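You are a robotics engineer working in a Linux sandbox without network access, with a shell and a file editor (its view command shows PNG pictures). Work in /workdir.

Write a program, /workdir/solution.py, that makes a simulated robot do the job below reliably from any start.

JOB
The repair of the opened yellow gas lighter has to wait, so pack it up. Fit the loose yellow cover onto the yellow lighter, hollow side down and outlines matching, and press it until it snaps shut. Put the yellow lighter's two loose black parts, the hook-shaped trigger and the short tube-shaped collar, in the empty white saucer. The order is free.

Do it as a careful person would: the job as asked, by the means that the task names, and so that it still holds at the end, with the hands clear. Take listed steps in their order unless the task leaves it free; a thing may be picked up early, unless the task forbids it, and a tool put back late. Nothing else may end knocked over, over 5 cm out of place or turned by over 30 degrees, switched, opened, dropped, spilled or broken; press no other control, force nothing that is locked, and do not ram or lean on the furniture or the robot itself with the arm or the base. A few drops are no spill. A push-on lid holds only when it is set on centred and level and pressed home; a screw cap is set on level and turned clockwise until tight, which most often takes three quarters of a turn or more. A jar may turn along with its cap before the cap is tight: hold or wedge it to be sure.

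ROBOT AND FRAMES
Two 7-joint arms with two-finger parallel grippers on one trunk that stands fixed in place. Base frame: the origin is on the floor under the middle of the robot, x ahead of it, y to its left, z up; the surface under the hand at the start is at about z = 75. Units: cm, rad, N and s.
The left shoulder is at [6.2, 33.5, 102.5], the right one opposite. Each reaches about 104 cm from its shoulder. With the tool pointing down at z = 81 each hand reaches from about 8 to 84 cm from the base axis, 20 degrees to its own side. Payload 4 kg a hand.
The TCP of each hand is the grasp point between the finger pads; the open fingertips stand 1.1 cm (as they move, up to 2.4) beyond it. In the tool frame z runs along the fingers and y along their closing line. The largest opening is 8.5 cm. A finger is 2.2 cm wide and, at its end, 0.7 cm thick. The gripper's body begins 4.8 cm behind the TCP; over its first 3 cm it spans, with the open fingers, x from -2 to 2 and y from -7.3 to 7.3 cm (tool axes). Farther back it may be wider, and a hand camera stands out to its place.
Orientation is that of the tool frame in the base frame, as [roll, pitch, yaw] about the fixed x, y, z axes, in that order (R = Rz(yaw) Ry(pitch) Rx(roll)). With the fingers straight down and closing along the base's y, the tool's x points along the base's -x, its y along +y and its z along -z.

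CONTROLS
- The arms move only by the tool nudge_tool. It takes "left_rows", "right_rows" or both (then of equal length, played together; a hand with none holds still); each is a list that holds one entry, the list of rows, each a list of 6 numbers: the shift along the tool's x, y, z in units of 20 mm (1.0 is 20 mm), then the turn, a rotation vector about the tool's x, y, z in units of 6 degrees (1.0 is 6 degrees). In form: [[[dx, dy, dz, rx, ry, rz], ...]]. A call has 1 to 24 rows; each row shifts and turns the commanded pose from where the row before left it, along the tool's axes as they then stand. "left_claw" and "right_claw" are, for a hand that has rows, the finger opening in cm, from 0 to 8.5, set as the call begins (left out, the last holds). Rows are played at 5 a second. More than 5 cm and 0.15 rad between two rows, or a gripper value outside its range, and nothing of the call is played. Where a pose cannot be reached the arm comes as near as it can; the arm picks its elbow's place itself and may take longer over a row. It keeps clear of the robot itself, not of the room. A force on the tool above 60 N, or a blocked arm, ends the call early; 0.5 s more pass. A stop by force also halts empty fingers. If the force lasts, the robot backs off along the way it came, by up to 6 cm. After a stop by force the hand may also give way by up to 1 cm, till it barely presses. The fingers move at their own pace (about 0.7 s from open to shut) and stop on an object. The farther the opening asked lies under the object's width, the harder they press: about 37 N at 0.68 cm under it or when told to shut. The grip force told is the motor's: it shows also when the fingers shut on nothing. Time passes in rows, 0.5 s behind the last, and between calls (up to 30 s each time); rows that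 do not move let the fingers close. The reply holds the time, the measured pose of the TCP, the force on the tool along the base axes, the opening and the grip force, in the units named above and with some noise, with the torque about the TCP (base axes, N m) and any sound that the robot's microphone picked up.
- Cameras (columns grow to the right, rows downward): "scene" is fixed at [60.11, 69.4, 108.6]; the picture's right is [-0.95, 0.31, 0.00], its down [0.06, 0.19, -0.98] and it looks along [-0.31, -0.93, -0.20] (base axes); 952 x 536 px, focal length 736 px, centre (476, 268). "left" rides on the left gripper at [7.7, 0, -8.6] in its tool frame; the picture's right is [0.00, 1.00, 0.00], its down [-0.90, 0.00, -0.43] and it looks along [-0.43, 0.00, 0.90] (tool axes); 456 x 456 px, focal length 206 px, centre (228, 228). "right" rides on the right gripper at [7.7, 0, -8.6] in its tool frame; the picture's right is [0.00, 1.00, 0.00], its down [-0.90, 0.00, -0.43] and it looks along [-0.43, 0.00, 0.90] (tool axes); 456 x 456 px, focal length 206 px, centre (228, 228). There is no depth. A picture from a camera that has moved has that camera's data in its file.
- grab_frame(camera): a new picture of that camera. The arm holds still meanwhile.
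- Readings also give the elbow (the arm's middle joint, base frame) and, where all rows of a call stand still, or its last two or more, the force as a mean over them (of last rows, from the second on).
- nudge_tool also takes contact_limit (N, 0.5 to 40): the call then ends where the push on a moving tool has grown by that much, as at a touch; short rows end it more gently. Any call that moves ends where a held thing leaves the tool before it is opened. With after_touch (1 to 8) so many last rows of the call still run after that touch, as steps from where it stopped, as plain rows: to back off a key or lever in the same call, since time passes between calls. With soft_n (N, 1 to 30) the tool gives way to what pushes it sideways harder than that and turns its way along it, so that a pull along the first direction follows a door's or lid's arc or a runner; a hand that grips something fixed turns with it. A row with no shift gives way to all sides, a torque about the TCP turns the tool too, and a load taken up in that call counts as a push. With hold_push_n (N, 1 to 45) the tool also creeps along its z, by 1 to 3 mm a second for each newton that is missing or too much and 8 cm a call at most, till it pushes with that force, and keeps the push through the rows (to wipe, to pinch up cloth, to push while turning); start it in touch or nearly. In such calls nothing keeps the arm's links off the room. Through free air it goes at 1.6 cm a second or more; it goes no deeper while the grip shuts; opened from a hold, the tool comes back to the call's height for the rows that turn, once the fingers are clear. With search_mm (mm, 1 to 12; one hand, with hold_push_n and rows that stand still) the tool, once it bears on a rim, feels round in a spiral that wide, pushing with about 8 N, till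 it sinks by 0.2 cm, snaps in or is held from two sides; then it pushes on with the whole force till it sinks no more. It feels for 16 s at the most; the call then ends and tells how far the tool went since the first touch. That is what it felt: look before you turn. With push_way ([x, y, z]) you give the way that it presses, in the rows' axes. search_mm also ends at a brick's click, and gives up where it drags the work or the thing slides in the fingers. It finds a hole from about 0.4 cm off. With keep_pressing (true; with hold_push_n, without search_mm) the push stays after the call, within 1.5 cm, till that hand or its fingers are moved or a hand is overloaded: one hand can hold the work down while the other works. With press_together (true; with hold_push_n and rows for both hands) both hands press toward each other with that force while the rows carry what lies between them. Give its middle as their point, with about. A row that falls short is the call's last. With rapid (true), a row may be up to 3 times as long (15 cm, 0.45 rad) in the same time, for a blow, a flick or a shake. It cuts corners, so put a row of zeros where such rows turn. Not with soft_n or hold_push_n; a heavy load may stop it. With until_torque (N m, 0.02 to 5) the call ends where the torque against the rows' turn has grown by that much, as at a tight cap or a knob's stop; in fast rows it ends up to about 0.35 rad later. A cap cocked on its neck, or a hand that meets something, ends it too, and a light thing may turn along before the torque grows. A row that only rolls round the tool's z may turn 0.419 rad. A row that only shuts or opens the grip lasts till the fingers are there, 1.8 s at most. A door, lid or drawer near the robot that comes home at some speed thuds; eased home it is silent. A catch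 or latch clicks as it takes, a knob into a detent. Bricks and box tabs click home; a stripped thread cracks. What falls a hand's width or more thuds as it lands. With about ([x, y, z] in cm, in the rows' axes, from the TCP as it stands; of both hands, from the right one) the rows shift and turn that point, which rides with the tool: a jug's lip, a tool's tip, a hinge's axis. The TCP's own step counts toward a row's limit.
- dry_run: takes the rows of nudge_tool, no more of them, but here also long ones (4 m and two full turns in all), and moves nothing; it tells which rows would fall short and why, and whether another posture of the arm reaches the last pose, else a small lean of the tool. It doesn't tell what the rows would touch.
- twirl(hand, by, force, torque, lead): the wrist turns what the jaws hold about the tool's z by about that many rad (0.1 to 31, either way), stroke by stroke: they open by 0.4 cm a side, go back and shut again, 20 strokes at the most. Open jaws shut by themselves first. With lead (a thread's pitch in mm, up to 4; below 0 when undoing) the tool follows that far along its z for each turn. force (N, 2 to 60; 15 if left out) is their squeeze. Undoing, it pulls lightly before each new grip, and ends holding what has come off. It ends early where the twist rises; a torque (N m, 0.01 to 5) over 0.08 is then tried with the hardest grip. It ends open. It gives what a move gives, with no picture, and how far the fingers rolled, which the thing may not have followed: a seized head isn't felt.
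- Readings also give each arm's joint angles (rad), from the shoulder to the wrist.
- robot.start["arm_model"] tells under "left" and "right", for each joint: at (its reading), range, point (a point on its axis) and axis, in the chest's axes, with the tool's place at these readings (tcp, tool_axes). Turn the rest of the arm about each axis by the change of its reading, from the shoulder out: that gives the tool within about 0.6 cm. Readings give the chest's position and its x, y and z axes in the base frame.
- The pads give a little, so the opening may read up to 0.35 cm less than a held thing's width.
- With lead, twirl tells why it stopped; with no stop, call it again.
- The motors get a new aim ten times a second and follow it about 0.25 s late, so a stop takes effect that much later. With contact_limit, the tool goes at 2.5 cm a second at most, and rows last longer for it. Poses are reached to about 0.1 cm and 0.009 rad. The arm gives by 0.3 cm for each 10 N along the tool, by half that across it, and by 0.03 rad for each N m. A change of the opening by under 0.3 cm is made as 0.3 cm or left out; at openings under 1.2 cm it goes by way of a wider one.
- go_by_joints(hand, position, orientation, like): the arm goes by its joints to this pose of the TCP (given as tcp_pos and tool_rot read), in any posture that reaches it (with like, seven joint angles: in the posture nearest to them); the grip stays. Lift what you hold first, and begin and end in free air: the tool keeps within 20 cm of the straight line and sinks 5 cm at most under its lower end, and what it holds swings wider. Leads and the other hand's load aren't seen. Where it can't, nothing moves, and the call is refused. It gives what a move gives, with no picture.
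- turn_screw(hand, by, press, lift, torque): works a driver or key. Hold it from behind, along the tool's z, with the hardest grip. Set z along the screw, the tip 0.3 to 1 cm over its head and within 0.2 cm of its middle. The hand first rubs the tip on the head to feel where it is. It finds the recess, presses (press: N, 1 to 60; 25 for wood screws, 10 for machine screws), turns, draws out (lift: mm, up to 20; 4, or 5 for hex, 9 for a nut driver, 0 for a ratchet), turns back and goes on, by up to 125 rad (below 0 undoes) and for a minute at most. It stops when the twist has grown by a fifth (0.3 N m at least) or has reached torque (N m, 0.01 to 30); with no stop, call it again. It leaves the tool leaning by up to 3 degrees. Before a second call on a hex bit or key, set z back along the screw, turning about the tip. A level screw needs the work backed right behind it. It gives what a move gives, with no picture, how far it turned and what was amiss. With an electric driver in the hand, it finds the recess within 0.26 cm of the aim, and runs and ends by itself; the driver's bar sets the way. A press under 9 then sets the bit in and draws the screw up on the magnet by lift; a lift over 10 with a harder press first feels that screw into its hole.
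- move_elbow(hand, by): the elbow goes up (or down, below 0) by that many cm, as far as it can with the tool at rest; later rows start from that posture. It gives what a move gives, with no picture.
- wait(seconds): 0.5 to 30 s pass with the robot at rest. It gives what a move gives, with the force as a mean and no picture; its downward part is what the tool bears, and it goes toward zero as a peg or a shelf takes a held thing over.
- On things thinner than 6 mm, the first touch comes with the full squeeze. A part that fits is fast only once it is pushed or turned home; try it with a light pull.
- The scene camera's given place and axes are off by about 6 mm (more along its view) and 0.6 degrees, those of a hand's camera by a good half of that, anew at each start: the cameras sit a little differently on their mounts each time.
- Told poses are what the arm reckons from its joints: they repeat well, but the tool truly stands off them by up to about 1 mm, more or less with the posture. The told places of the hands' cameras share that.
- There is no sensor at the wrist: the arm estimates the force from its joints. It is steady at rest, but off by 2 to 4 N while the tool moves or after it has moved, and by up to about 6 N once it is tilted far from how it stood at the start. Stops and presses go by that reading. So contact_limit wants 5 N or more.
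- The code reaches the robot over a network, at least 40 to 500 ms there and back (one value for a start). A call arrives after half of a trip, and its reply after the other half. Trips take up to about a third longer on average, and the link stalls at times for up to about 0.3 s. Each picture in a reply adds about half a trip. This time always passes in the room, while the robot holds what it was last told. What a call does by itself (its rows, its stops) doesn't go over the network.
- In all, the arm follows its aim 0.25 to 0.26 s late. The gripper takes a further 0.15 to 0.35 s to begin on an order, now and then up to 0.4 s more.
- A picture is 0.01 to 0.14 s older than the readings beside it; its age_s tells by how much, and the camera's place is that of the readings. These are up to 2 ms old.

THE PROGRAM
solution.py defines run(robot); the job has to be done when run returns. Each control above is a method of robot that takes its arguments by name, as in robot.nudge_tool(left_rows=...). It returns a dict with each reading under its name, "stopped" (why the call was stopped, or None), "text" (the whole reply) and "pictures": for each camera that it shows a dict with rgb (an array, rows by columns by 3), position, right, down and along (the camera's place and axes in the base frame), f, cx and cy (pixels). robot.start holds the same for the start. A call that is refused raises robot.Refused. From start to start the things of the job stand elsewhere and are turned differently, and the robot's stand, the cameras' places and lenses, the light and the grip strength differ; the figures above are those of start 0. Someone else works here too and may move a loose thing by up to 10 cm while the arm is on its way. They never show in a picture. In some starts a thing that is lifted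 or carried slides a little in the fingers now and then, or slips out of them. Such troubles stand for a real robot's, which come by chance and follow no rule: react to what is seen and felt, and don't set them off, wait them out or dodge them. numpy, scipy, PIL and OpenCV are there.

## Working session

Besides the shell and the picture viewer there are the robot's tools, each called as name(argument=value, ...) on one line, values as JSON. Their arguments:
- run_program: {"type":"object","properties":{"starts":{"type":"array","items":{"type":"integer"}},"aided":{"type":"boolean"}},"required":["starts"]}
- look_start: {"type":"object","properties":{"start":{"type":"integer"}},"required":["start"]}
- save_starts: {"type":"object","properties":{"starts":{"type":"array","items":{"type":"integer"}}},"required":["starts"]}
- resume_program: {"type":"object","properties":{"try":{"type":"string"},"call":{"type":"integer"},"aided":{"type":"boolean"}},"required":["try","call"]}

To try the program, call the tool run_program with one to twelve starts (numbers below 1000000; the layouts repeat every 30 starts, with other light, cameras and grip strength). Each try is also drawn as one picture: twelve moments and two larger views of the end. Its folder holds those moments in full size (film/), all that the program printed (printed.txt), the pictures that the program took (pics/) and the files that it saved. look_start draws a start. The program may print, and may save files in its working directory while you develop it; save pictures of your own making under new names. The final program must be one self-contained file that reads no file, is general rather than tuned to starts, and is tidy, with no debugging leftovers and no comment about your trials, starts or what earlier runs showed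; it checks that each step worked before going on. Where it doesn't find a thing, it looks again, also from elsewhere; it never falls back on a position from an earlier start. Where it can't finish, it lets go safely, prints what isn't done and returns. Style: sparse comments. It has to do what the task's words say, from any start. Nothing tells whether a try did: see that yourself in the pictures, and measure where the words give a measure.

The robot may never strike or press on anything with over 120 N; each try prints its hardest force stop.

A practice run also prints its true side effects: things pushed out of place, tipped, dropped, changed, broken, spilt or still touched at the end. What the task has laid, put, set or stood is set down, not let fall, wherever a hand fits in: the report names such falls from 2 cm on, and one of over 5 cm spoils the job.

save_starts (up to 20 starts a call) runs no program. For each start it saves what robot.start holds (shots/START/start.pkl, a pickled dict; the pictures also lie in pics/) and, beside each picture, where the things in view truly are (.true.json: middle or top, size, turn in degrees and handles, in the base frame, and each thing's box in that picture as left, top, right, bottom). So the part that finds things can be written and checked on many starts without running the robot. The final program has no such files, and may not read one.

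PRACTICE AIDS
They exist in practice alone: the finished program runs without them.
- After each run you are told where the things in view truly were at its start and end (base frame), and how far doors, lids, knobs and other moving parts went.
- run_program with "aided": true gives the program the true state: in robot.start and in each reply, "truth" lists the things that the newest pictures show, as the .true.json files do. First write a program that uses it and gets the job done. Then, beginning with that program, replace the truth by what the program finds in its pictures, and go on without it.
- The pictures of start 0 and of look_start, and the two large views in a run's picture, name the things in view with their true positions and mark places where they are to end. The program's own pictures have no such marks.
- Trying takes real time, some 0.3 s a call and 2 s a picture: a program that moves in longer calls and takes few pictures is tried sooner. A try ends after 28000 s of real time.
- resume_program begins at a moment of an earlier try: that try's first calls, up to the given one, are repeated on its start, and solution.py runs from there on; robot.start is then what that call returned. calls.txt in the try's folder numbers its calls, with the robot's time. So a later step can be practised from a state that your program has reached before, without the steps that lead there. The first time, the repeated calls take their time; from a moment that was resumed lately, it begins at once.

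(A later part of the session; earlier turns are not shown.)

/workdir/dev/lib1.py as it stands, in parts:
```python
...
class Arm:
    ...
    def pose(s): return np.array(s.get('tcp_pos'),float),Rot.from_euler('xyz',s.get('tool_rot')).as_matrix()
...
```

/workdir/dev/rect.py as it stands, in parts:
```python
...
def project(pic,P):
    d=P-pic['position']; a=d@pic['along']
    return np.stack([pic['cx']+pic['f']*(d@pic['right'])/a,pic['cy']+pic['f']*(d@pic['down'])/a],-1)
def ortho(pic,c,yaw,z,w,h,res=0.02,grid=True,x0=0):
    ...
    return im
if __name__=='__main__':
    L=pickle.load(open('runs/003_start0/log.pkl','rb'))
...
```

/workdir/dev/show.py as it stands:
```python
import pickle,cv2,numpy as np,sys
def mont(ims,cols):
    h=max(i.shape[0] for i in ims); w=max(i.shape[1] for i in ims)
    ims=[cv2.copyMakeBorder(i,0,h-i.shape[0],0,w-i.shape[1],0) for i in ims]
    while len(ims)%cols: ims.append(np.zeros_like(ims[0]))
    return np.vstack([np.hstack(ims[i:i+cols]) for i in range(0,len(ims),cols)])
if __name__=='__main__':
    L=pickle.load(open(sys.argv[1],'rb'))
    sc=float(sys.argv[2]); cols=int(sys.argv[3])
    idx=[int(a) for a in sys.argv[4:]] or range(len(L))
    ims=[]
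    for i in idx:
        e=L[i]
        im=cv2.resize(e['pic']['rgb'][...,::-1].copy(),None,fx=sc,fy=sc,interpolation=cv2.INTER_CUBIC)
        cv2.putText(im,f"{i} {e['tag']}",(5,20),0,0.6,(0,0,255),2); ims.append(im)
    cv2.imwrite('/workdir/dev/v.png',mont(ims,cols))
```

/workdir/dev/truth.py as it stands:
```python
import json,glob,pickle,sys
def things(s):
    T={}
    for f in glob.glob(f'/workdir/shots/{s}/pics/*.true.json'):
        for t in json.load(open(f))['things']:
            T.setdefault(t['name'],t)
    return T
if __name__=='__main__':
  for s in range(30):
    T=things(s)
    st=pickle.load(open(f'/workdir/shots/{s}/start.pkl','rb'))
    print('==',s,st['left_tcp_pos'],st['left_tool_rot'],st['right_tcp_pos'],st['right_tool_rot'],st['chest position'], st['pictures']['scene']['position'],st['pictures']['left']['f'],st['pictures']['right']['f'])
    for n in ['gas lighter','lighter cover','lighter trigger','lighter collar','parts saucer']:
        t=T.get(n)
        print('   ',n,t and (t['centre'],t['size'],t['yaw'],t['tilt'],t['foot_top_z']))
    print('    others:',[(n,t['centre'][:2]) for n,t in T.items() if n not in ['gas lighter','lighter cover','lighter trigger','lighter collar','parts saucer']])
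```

View /workdir/dev/v.png

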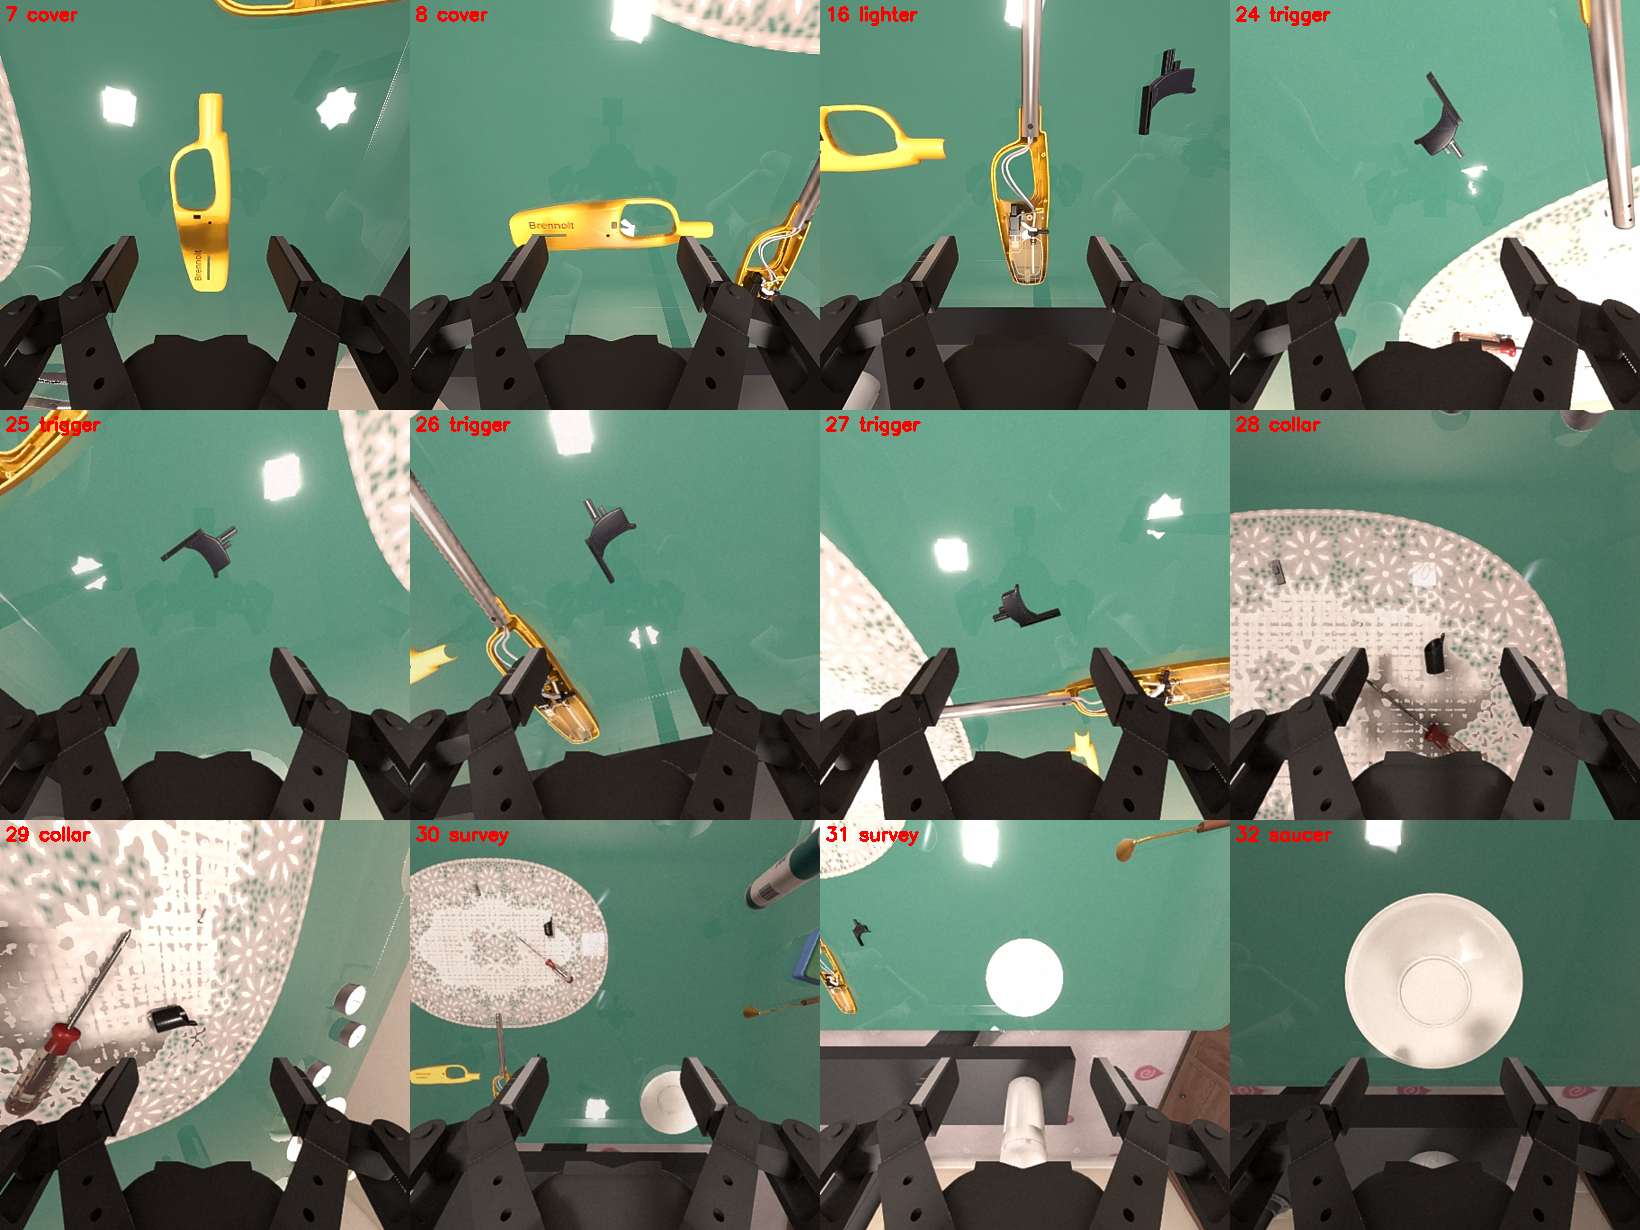

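```bash
cd /workdir; cat > dev/a1.py <<'E'
import sys; sys.path.insert(0,'dev')
from rect import *
from truth import things
ims=[]
for s in (28,1,5):
    L=pickle.load(open(f'runs/008_start{s}/log.pkl','rb')); T=things(s)
    t=T['lighter trigger']; k=T['lighter collar']
    for i in (24,25,26): ims.append(ortho(L[i]['pic'],t['centre'],np.radians(t['yaw']),75.4,6,6,res=0.02))
    for i in (28,29): ims.append(ortho(L[i]['pic'],k['centre'],np.radians(k['yaw']),75.9,6,6,res=0.02))
im=mont(ims,5); im=(255*(im/255.)**0.7).astype(np.uint8)
cv2.imwrite('dev/v.png',im)
E
python3 dev/a1.py
```

```text
(no output)
```

View /workdir/dev/v.png

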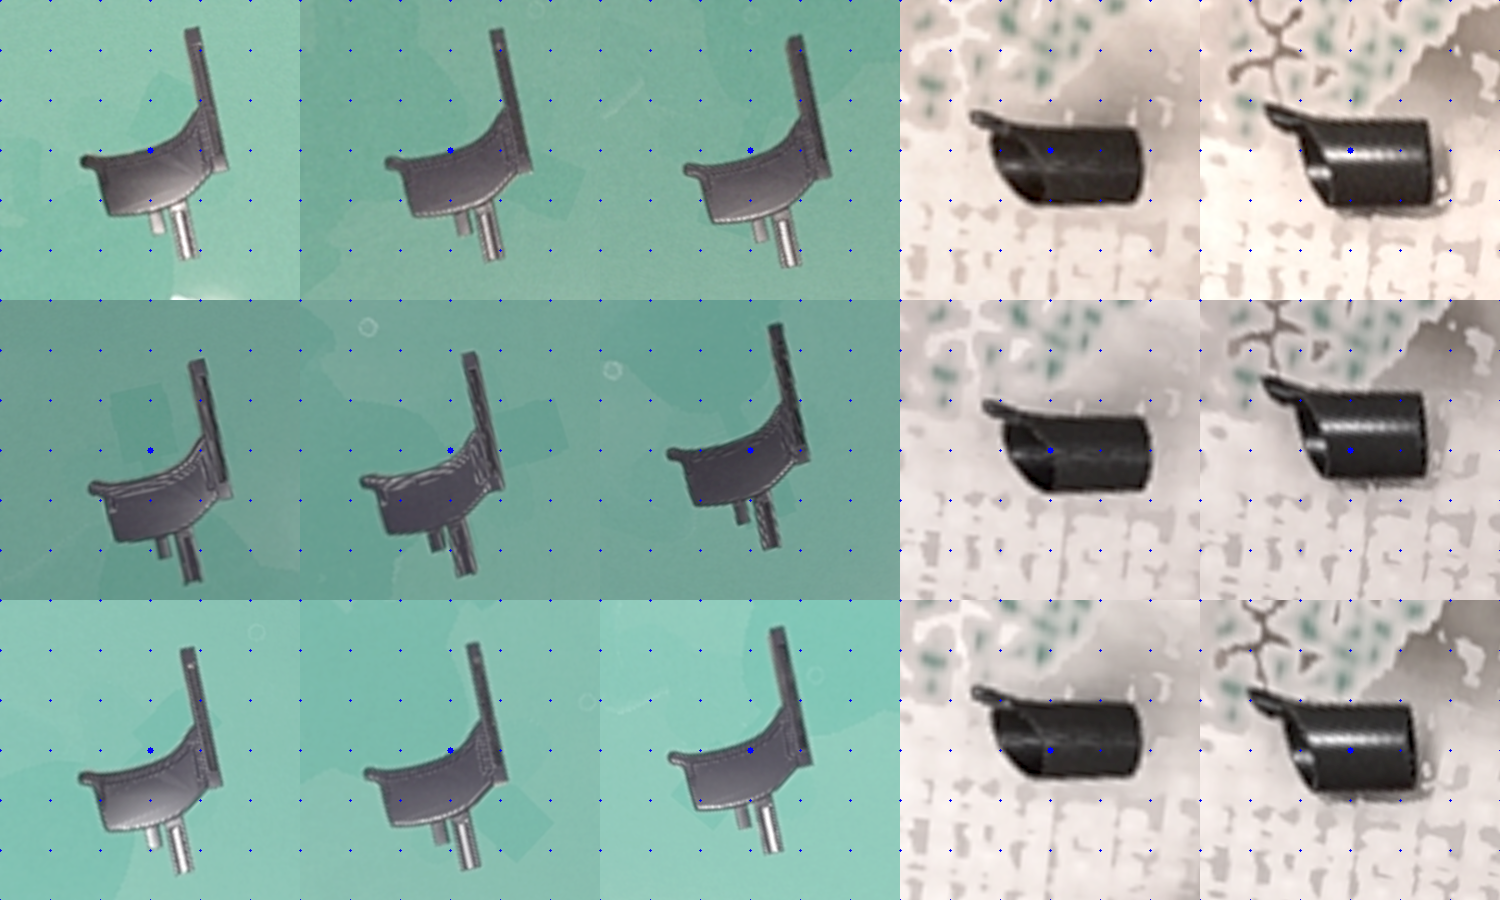

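```bash
cd /workdir; cat > dev/ba0.py <<'E'
import sys; sys.path.insert(0,'dev')
from rect import *
from truth import things
from scipy.ndimage import gaussian_filter1d
L=pickle.load(open('runs/008_start28/log.pkl','rb')); T=things(28)
c=T['lighter cover']
ims=[ortho(L[i]['pic'],c['centre'],-np.pi/2,75.1,18,7,grid=False) for i in (7,3,5)]
im=ims[0]; y=im[...,2].astype(int)-im[...,0]
m=(y>45).astype(np.uint8)
cs,h=cv2.findContours(m,cv2.RETR_CCOMP,cv2.CHAIN_APPROX_NONE)
cs=sorted(cs,key=cv2.contourArea)[::-1][:2]
out=[]
for k in cs:
    p=k[:,0].astype(float); p=np.c_[(p[:,0]+.5)*0.02-9,3.5-(p[:,1]+.5)*0.02]
    out.append(gaussian_filter1d(p,3,axis=0,mode='wrap'))
lo,hi=out[0].min(0),out[0].max(0); print(lo,hi,hi-lo)
pickle.dump(out,open('dev/outline0.pkl','wb'))
l=T['gas lighter']; cl=np.array(l['centre'])-[5.65,0,0]
ims+=[ortho(L[i]['pic'],cl,0,75.9,18,7,grid=False) for i in (16,12,10)]
for i in ims: cv2.drawContours(i,cs,-1,(255,0,0),1)
cv2.imwrite('dev/v.png',mont([ims[i] for i in (0,3,1,4,2,5)],2))
E
python3 dev/ba0.py
```

```text
[-8.39       -2.17769161] [7.97       2.38997125] [16.36        4.56766286]
```

View /workdir/dev/v.png

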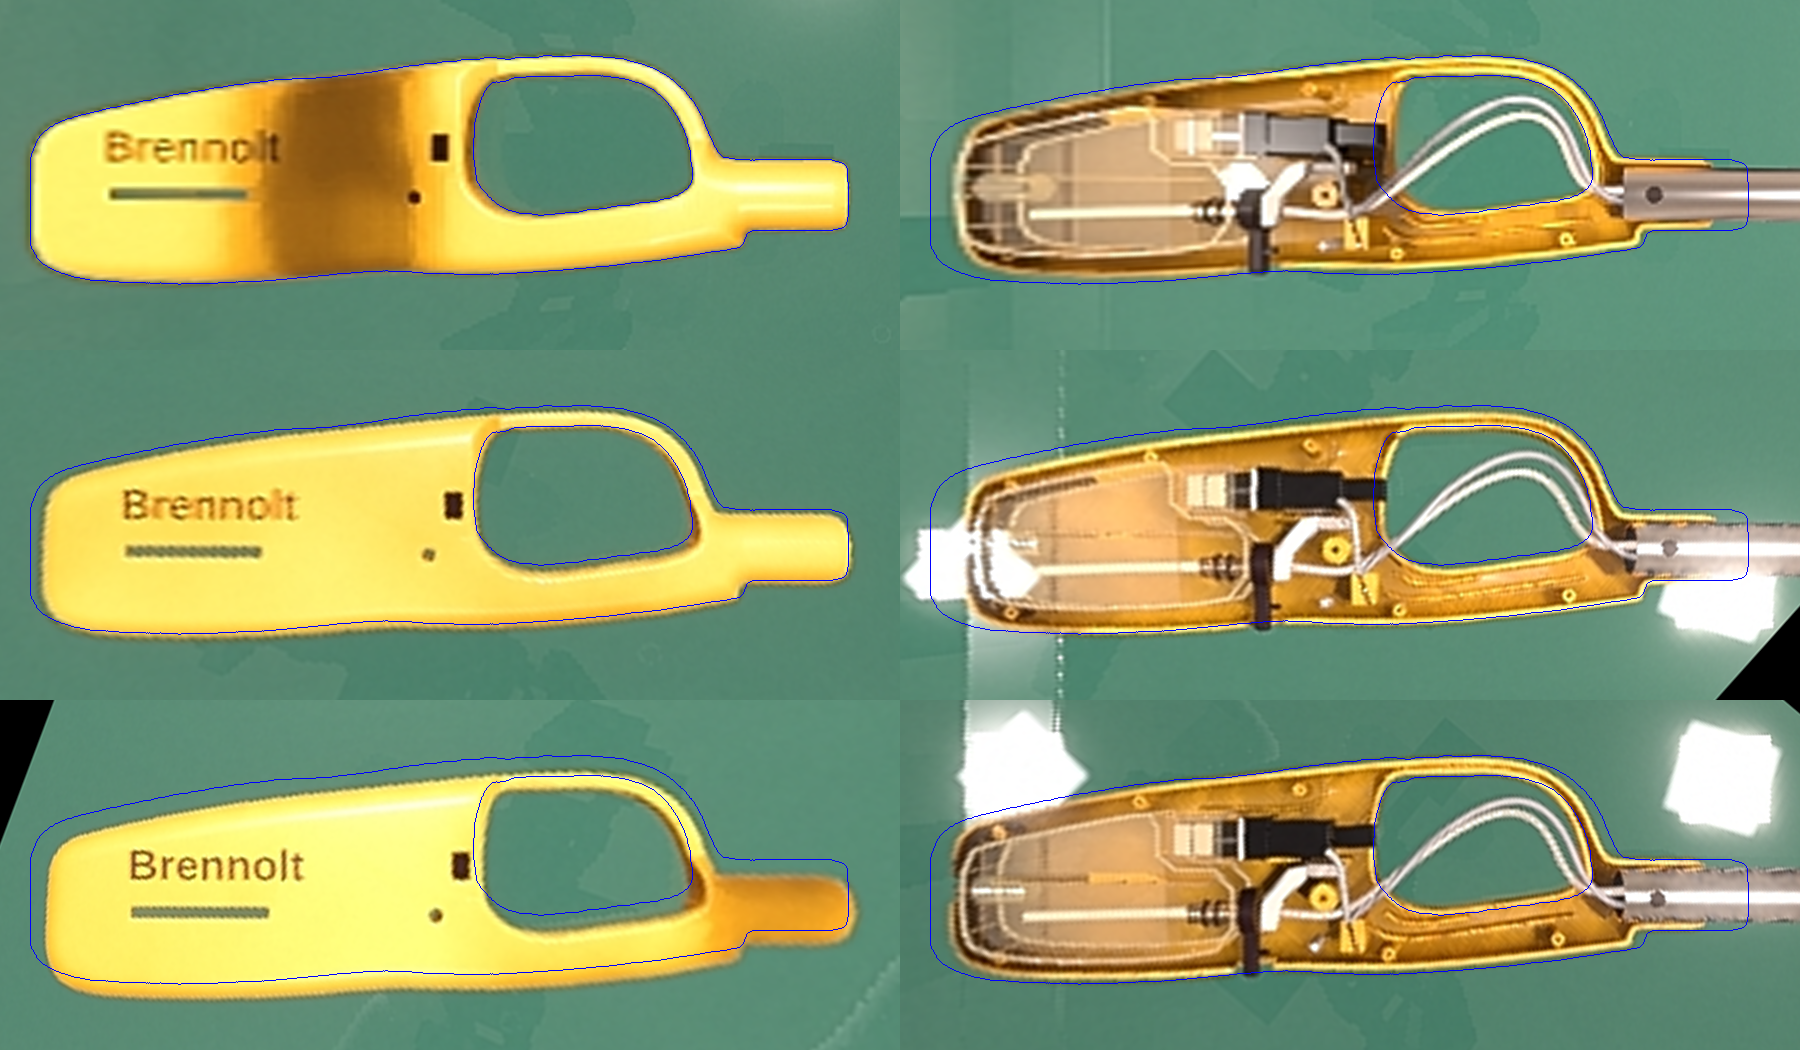

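```bash
cd /workdir; cat > dev/ba.py <<'E'
import sys; sys.path.insert(0,'dev')
from rect import *
from truth import things
from scipy.spatial.transform import Rotation as Rot
from scipy.ndimage import map_coordinates, gaussian_filter1d
def turn(v): return Rot.from_rotvec(v).as_matrix()
OUT=np.array([(-7.85,-0.9),(-7.75,-1.45),(-7.45,-1.85),(-6.9,-2.08),(-6,-2.17),(-5,-2.2),(-4,-2.18),(-3,-2.12),(-2,-2.06),(-1,-2.03),(0,-2.04),(1,-2.03),(2,-2.0),(3,-1.94),(4,-1.83),(5,-1.7),(5.85,-1.55),(5.97,-1.2),(6.9,-1.2),(7.85,-1.18),(7.85,-0.5),(7.85,0.16),(6.9,0.17),(5.5,0.18),(5.28,0.4),(5.05,0.95),(4.75,1.5),(4.35,1.88),(3.85,2.12),(3.2,2.2),(2.2,2.2),(1.2,2.14),(0,2.04),(-1,1.94),(-2,1.84),(-3,1.72),(-4,1.57),(-5,1.4),(-6,1.2),(-6.95,0.97),(-7.45,0.75),(-7.75,0.35),(-7.85,-0.2)])
HOLE=np.array([(0.7,0.3),(0.72,1.0),(0.85,1.6),(1.1,1.85),(2,1.92),(3,1.93),(3.7,1.85),(4.2,1.6),(4.55,1.15),(4.8,0.5),(4.85,-0.05),(4.7,-0.35),(4.2,-0.52),(3,-0.73),(2,-0.85),(1.45,-0.78),(1.0,-0.5),(0.78,-0.12)])
NO,NH=len(OUT),len(HOLE); N=NO+NH
V0=np.vstack([OUT,HOLE]); NX=np.r_[np.roll(np.arange(NO),-1),NO+np.roll(np.arange(NH),-1)]; PV=np.argsort(NX)
seg=V0[NX]-V0; sn=np.c_[seg[:,1],-seg[:,0]]/np.linalg.norm(seg,axis=1)[:,None]
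vn=sn+sn[PV]; vn/=np.linalg.norm(vn,axis=1)[:,None]
SI,SF=[],[]
for i in range(N):
    k=max(1,int(round(np.linalg.norm(seg[i])/0.25)))
    SI+=[i]*k; SF+=list((np.arange(k)+.5)/k)
SI,SF=np.array(SI),np.array(SF)
def samples(M):
    A=M[SI]*(1-SF[:,None])+M[NX[SI]]*SF[:,None]
    s=M[NX[SI],:2]-M[SI,:2]; s/=np.linalg.norm(s,axis=1)[:,None]
    return A,np.c_[s[:,1],-s[:,0]]
def camera(pic,d):
    A=np.c_[pic['right'],pic['down'],pic['along']]; u,_,vt=np.linalg.svd(A); A=u@vt
    return pic['position']+A@d[:3],A@turn(d[3:6]),pic['f']*(1+d[6]),d[7]
def proj(cam,X):
    q=(X-cam[0])@cam[1]; u=q[:,:2]/q[:,2:]
    return 228+cam[2]*u*(1+cam[3]*(u**2).sum(1,keepdims=True))
def contour(cam,M,pose,up):
    A,n=samples(M); R=turn([0,0,pose[3]]); c=R.T@(cam[0]-pose[:3])
    t=np.maximum(up*((A[:,:2]-c[:2])*n).sum(1)/c[2],0); h=np.hypot(1,t)
    z=up*np.where(t>0,A[:,2]+A[:,3]*t/h,0)
    X=np.c_[A[:,:2]-n*(A[:,3]*(1-1/h))[:,None],z]
    p=proj(cam,X@R.T+pose[:3]); q=proj(cam,(X+0.05*np.c_[-n[:,1],n[:,0],0*z])@R.T+pose[:3])-p
    q/=np.linalg.norm(q,axis=1)[:,None]
    return p,np.c_[-q[:,1],q[:,0]],t
def measure(v,p,n,reach):
    s=np.arange(-reach-2,reach+2.01,0.5); X=p[:,None]+n[:,None]*s[None,:,None]-0.5
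    prof=map_coordinates(v['Y'],[X[...,1],X[...,0]],order=1,mode='nearest')
    g=-gaussian_filter1d(prof,1.0,axis=1,order=1)*2
    w=g*np.exp(-0.5*(s/(reach*0.8))**2); w[:,:4]=w[:,-4:]=-1e9
    k=w.argmax(1); i=np.arange(len(p))
    for _ in range(2): k=np.clip(k+np.array([g[i,k-1],g[i,k],g[i,k+1]]).argmax(0)-1,3,len(s)-4)
    a,b,c=g[i,k-1],g[i,k],g[i,k+1]; off=s[k]+0.5*np.clip(0.5*(a-c)/(a-2*b+c-1e-9),-1,1)
    e=p+n*off[:,None]; o=e+n*3-0.5
    ok=(b>12)&(map_coordinates(v['grip'],[o[:,1],o[:,0]],order=0,cval=1)==0)&(map_coordinates(v['Y'],[o[:,1],o[:,0]],order=1)<25)&(map_coordinates(v['glare'],[o[:,1],o[:,0]],order=0)==0)
    return e,ok
def load():
    views=[]
    for s in (1,4,5,12,16,28):
        T=things(s)
        for e in pickle.load(open(f'runs/008_start{s}/log.pkl','rb')):
            if e['tag'] not in('cover','lighter'): continue
            rgb=e['pic']['rgb'].astype(float)
            dark=(cv2.GaussianBlur(rgb,(0,0),1).max(2)<85).astype(np.uint8); dark[:245]=0
            dark=cv2.morphologyEx(dark,cv2.MORPH_OPEN,np.ones((5,5)))
            k,lab=cv2.connectedComponents(dark); g=np.isin(lab,np.unique(lab[-1][lab[-1]>0])).astype(np.uint8)
            views.append(dict(s=s,hand=e['hand'],tag=e['tag'],pic=e['pic'],Y=rgb[...,0]-rgb[...,2],grip=cv2.dilate(g,np.ones((11,11))),glare=cv2.dilate((rgb.min(2)>215).astype(np.uint8),np.ones((3,3)))))
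    return views
if __name__=='__main__':
    views=load()
    cams=sorted({(v['s'],v['hand']) for v in views}); objs=sorted({(v['s'],v['tag'],v['hand']) for v in views})
    def true_pose(s,tag,h):
        t=things(s)['lighter cover' if tag=='cover' else 'gas lighter']
        return [*t['centre'][:2],75.0,-np.pi/2] if tag=='cover' else [t['centre'][0]-5.65,t['centre'][1],75.9,0]
    P0=np.array([true_pose(*o) for o in objs])
    nm=3*N; nc=8*len(cams); no=4*len(objs); nv=len(views)
    x=np.zeros(nm+nc+no+4*nv); x[N:2*N]=0.2; x[2*N:3*N]=0.4
    def unpack(x):
        M=np.c_[V0+vn*x[:N,None],x[N:2*N],x[2*N:nm]]
        return M,x[nm:nm+nc].reshape(-1,8),P0+x[nm+nc:nm+nc+no].reshape(-1,4),x[nm+nc+no:].reshape(-1,4)
    for j,v in enumerate(views): v['j']=j; v['c']=cams.index((v['s'],v['hand'])); v['o']=objs.index((v['s'],v['tag'],v['hand']))
    def predict(v,x):
        M,C,P,D=unpack(x); d=D[v['j']]
        p,n,t=contour(camera(v['pic'],C[v['c']]),M,P[v['o']]+[*d[1:4],0],1 if v['tag']=='cover' else -1)
        return p+n*d[0],n,t
    A0,_=samples(np.c_[V0,V0])
    lighter_ok=~((A0[:,0]>6.8)|((abs(A0[:,0]+1.8)<0.5)&(A0[:,1]<-1)))
    for it,reach in enumerate((9,7,5,4,3,3,2.5,2.5,2.5)):
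        H=np.zeros((len(x),len(x))); g=np.zeros(len(x)); res=[]
        for v in views:
            p,n,t=predict(v,x); e,ok=measure(v,p,n,reach)
            if v['tag']=='lighter': ok&=lighter_ok
            r=((e-p)*n).sum(1); sc=max(0.3,reach/4 if it<4 else 0.3)
            w=ok/(1+(r/sc)**2)**(1 if it<4 else 2)/0.3**2; v['r'],v['ok'],v['t']=r,ok,t; res.append(r[ok])
            idx=np.r_[nm+8*v['c']+np.arange(8),nm+nc+4*v['o']+np.arange(4),nm+nc+no+4*v['j']+np.arange(4)]
            J=np.zeros((len(r),len(x)))
            for k in idx:
                y=x.copy(); y[k]+=1e-4; J[:,k]=((predict(v,y)[0]-p)*n).sum(1)/1e-4
            if it>=2:
              for blk in range(3):
                for par in range(3):
                    sel=np.array([i for i in range(N) if (i if i<NO else i-NO)%3==par and not(i==NO-1)]) 
                    for ss in ([sel] if par else [sel,np.array([NO-1])]):
                        y=x.copy(); y[blk*N+ss]+=1e-4; dd=((predict(v,y)[0]-p)*n).sum(1)/1e-4
                        for k in ss:
                            m=(SI==k)|(NX[SI]==k); J[m,blk*N+k]=dd[m]
              idx=np.r_[np.arange(nm),idx]
            Js=J[:,idx]; H[np.ix_(idx,idx)]+=Js.T@(Js*w[:,None]); g[idx]+=Js.T@(w*r)
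        FREE=len(sys.argv)>1
        sig=np.r_[np.full(N,0.15),np.full(2*N,0.2),np.tile([.3,.3,.3,.006,.006,.006,0.02 if FREE else 1e-6,0.02 if FREE else 1e-6],len(cams)),np.tile([.06,.06,.05,.004],len(objs)),np.tile([0.3,.02,.02,.02],nv)]
        x0=np.zeros_like(x); x0[N:2*N]=0.2; x0[2*N:nm]=0.4
        H+=np.diag(1/sig**2); g-=(x-x0)/sig**2
        for blk in (1,2):
            D=np.zeros((N,len(x))); D[np.arange(N),blk*N+np.arange(N)]=1; D[np.arange(N),blk*N+NX]=-1
            H+=D.T@D/0.03**2; g-=D.T@(D@x)/0.03**2
        x+=np.linalg.solve(H,g); x[N:nm]=np.maximum(x[N:nm],0)
        res=np.concatenate(res); print(it,len(res),np.median(abs(res)).round(3))
    M,C,P,D=unpack(x); np.set_printoptions(precision=3,suppress=True,linewidth=200)
    for c,d in zip(cams,C): print(c,d[:3],np.degrees(d[3:6]),d[6:])
    for o,p,q in zip(objs,P,P0): print(o,(p-q)[:3],np.degrees((p-q)[3]).round(2),'dil',np.mean([D[v['j']][0] for v in views if objs[v['o']]==o]).round(2))
    print('view shifts sd',D[:,1:].std(0)); print(M[:,:2].min(0),M[:,:2].max(0))
    pickle.dump(dict(M=M,cams=dict(zip(cams,C)),objs=dict(zip(objs,P))),open('dev/ba.pkl','wb'))
    ims=[]
    for v in [views[i] for i in (-24,-22,-17,-15,-12,-8)]:
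        im=cv2.resize(v['pic']['rgb'][...,::-1].copy(),None,fx=3,fy=3,interpolation=cv2.INTER_CUBIC); p,n,t=predict(v,x)
        for q,ok,r in zip(p,v['ok'],v['r']): cv2.circle(im,tuple((q*3).astype(int)),1,(255,0,0) if ok and abs(r)<0.6 else (0,0,255),-1)
        lo=np.clip(p.mean(0)*3-330,0,1368-660).astype(int); ims.append(im[lo[1]:lo[1]+660,lo[0]:lo[0]+660])
    cv2.imwrite('dev/v.png',mont(ims,3))
E
time python3 dev/ba.py free
```

```text
0 24372 2.282
1 24579 0.484
2 24585 0.428
3 24579 0.151
4 24576 0.151
5 24583 0.139
6 24584 0.133
7 24587 0.129
8 24585 0.127
(1, 'left') [ 0.158 -0.032 -0.358] [ 0.324 -0.056 -0.245] [-0.001 -0.001]
(1, 'right') [-0.085 -0.17  -0.228] [ 0.564  0.016 -0.133] [-0.001 -0.003]
(4, 'left') [-0.211  0.216  0.22 ] [ 0.672  0.004 -0.021] [0.003 0.002]
(4, 'right') [ 0.297 -0.004  0.136] [ 0.238 -0.096  0.078] [-0.003 -0.005]
(5, 'left') [ 0.001 -0.206  0.37 ] [ 0.111 -0.1   -0.334] [0.003 0.001]
(5, 'right') [-0.215  0.076 -0.091] [ 0.266 -0.095  0.102] [ 0.003 -0.007]
(12, 'left') [-0.19  -0.008  0.376] [ 0.245  0.085 -0.119] [ 0.001 -0.001]
(12, 'right') [-0.262  0.488 -0.656] [ 0.158 -0.123 -0.131] [-0.004 -0.006]
(16, 'left') [ 0.357  0.241 -0.475] [ 0.365  0.178 -0.018] [0.001 0.002]
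(16, 'right') [-0.217 -0.094 -0.08 ] [ 0.372 -0.193 -0.296] [-0.001 -0.003]
(28, 'left') [0.094 0.01  0.088] [-0.057  0.285 -0.173] [-0.001  0.004]
(28, 'right') [0.08  0.042 0.234] [ 0.087 -0.124  0.06 ] [ 0.    -0.003]
(1, 'cover', 'left') [0.064 0.121 0.029] 0.05 dil -0.03
(1, 'lighter', 'left') [ 0.006  0.026 -0.037] -0.03 dil -0.03
(1, 'lighter', 'right') [-0.007 -0.098 -0.004] 0.01 dil -0.02
(4, 'cover', 'left') [-0.049  0.093  0.045] -0.04 dil 0.1
(4, 'lighter', 'left') [-0.117  0.014 -0.041] -0.1 dil -0.02
(4, 'lighter', 'right') [-0.025 -0.029  0.003] 0.1 dil 0.05
(5, 'cover', 'left') [0.017 0.026 0.035] -0.03 dil 0.14
(5, 'lighter', 'left') [-0.064 -0.051 -0.022] -0.03 dil 0.05
(5, 'lighter', 'right') [-0.026 -0.117 -0.003] -0.05 dil 0.01
(12, 'cover', 'left') [0.064 0.005 0.035] -0.04 dil 0.13
(12, 'lighter', 'left') [-0.002 -0.065 -0.028] -0.12 dil 0.07
(12, 'lighter', 'right') [-0.057 -0.142 -0.022] -0.01 dil 0.07
(16, 'cover', 'left') [0.154 0.025 0.031] 0.03 dil 0.2
(16, 'lighter', 'left') [ 0.088 -0.066 -0.046] -0.04 dil 0.12
(16, 'lighter', 'right') [-0.158 -0.114 -0.001] -0.03 dil 0.03
(28, 'cover', 'left') [-0.089  0.018  0.038] 0.05 dil 0.04
(28, 'lighter', 'left') [-0.145 -0.052 -0.036] -0.03 dil 0.06
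(28, 'lighter', 'right') [-0.059  0.052  0.005] -0.04 dil 0.02
view shifts sd [0.014 0.014 0.012]
[-7.767 -2.21 ] [8.069 2.244]
real	0m15.422s
user	0m22.516s
sys	0m0.757s
```

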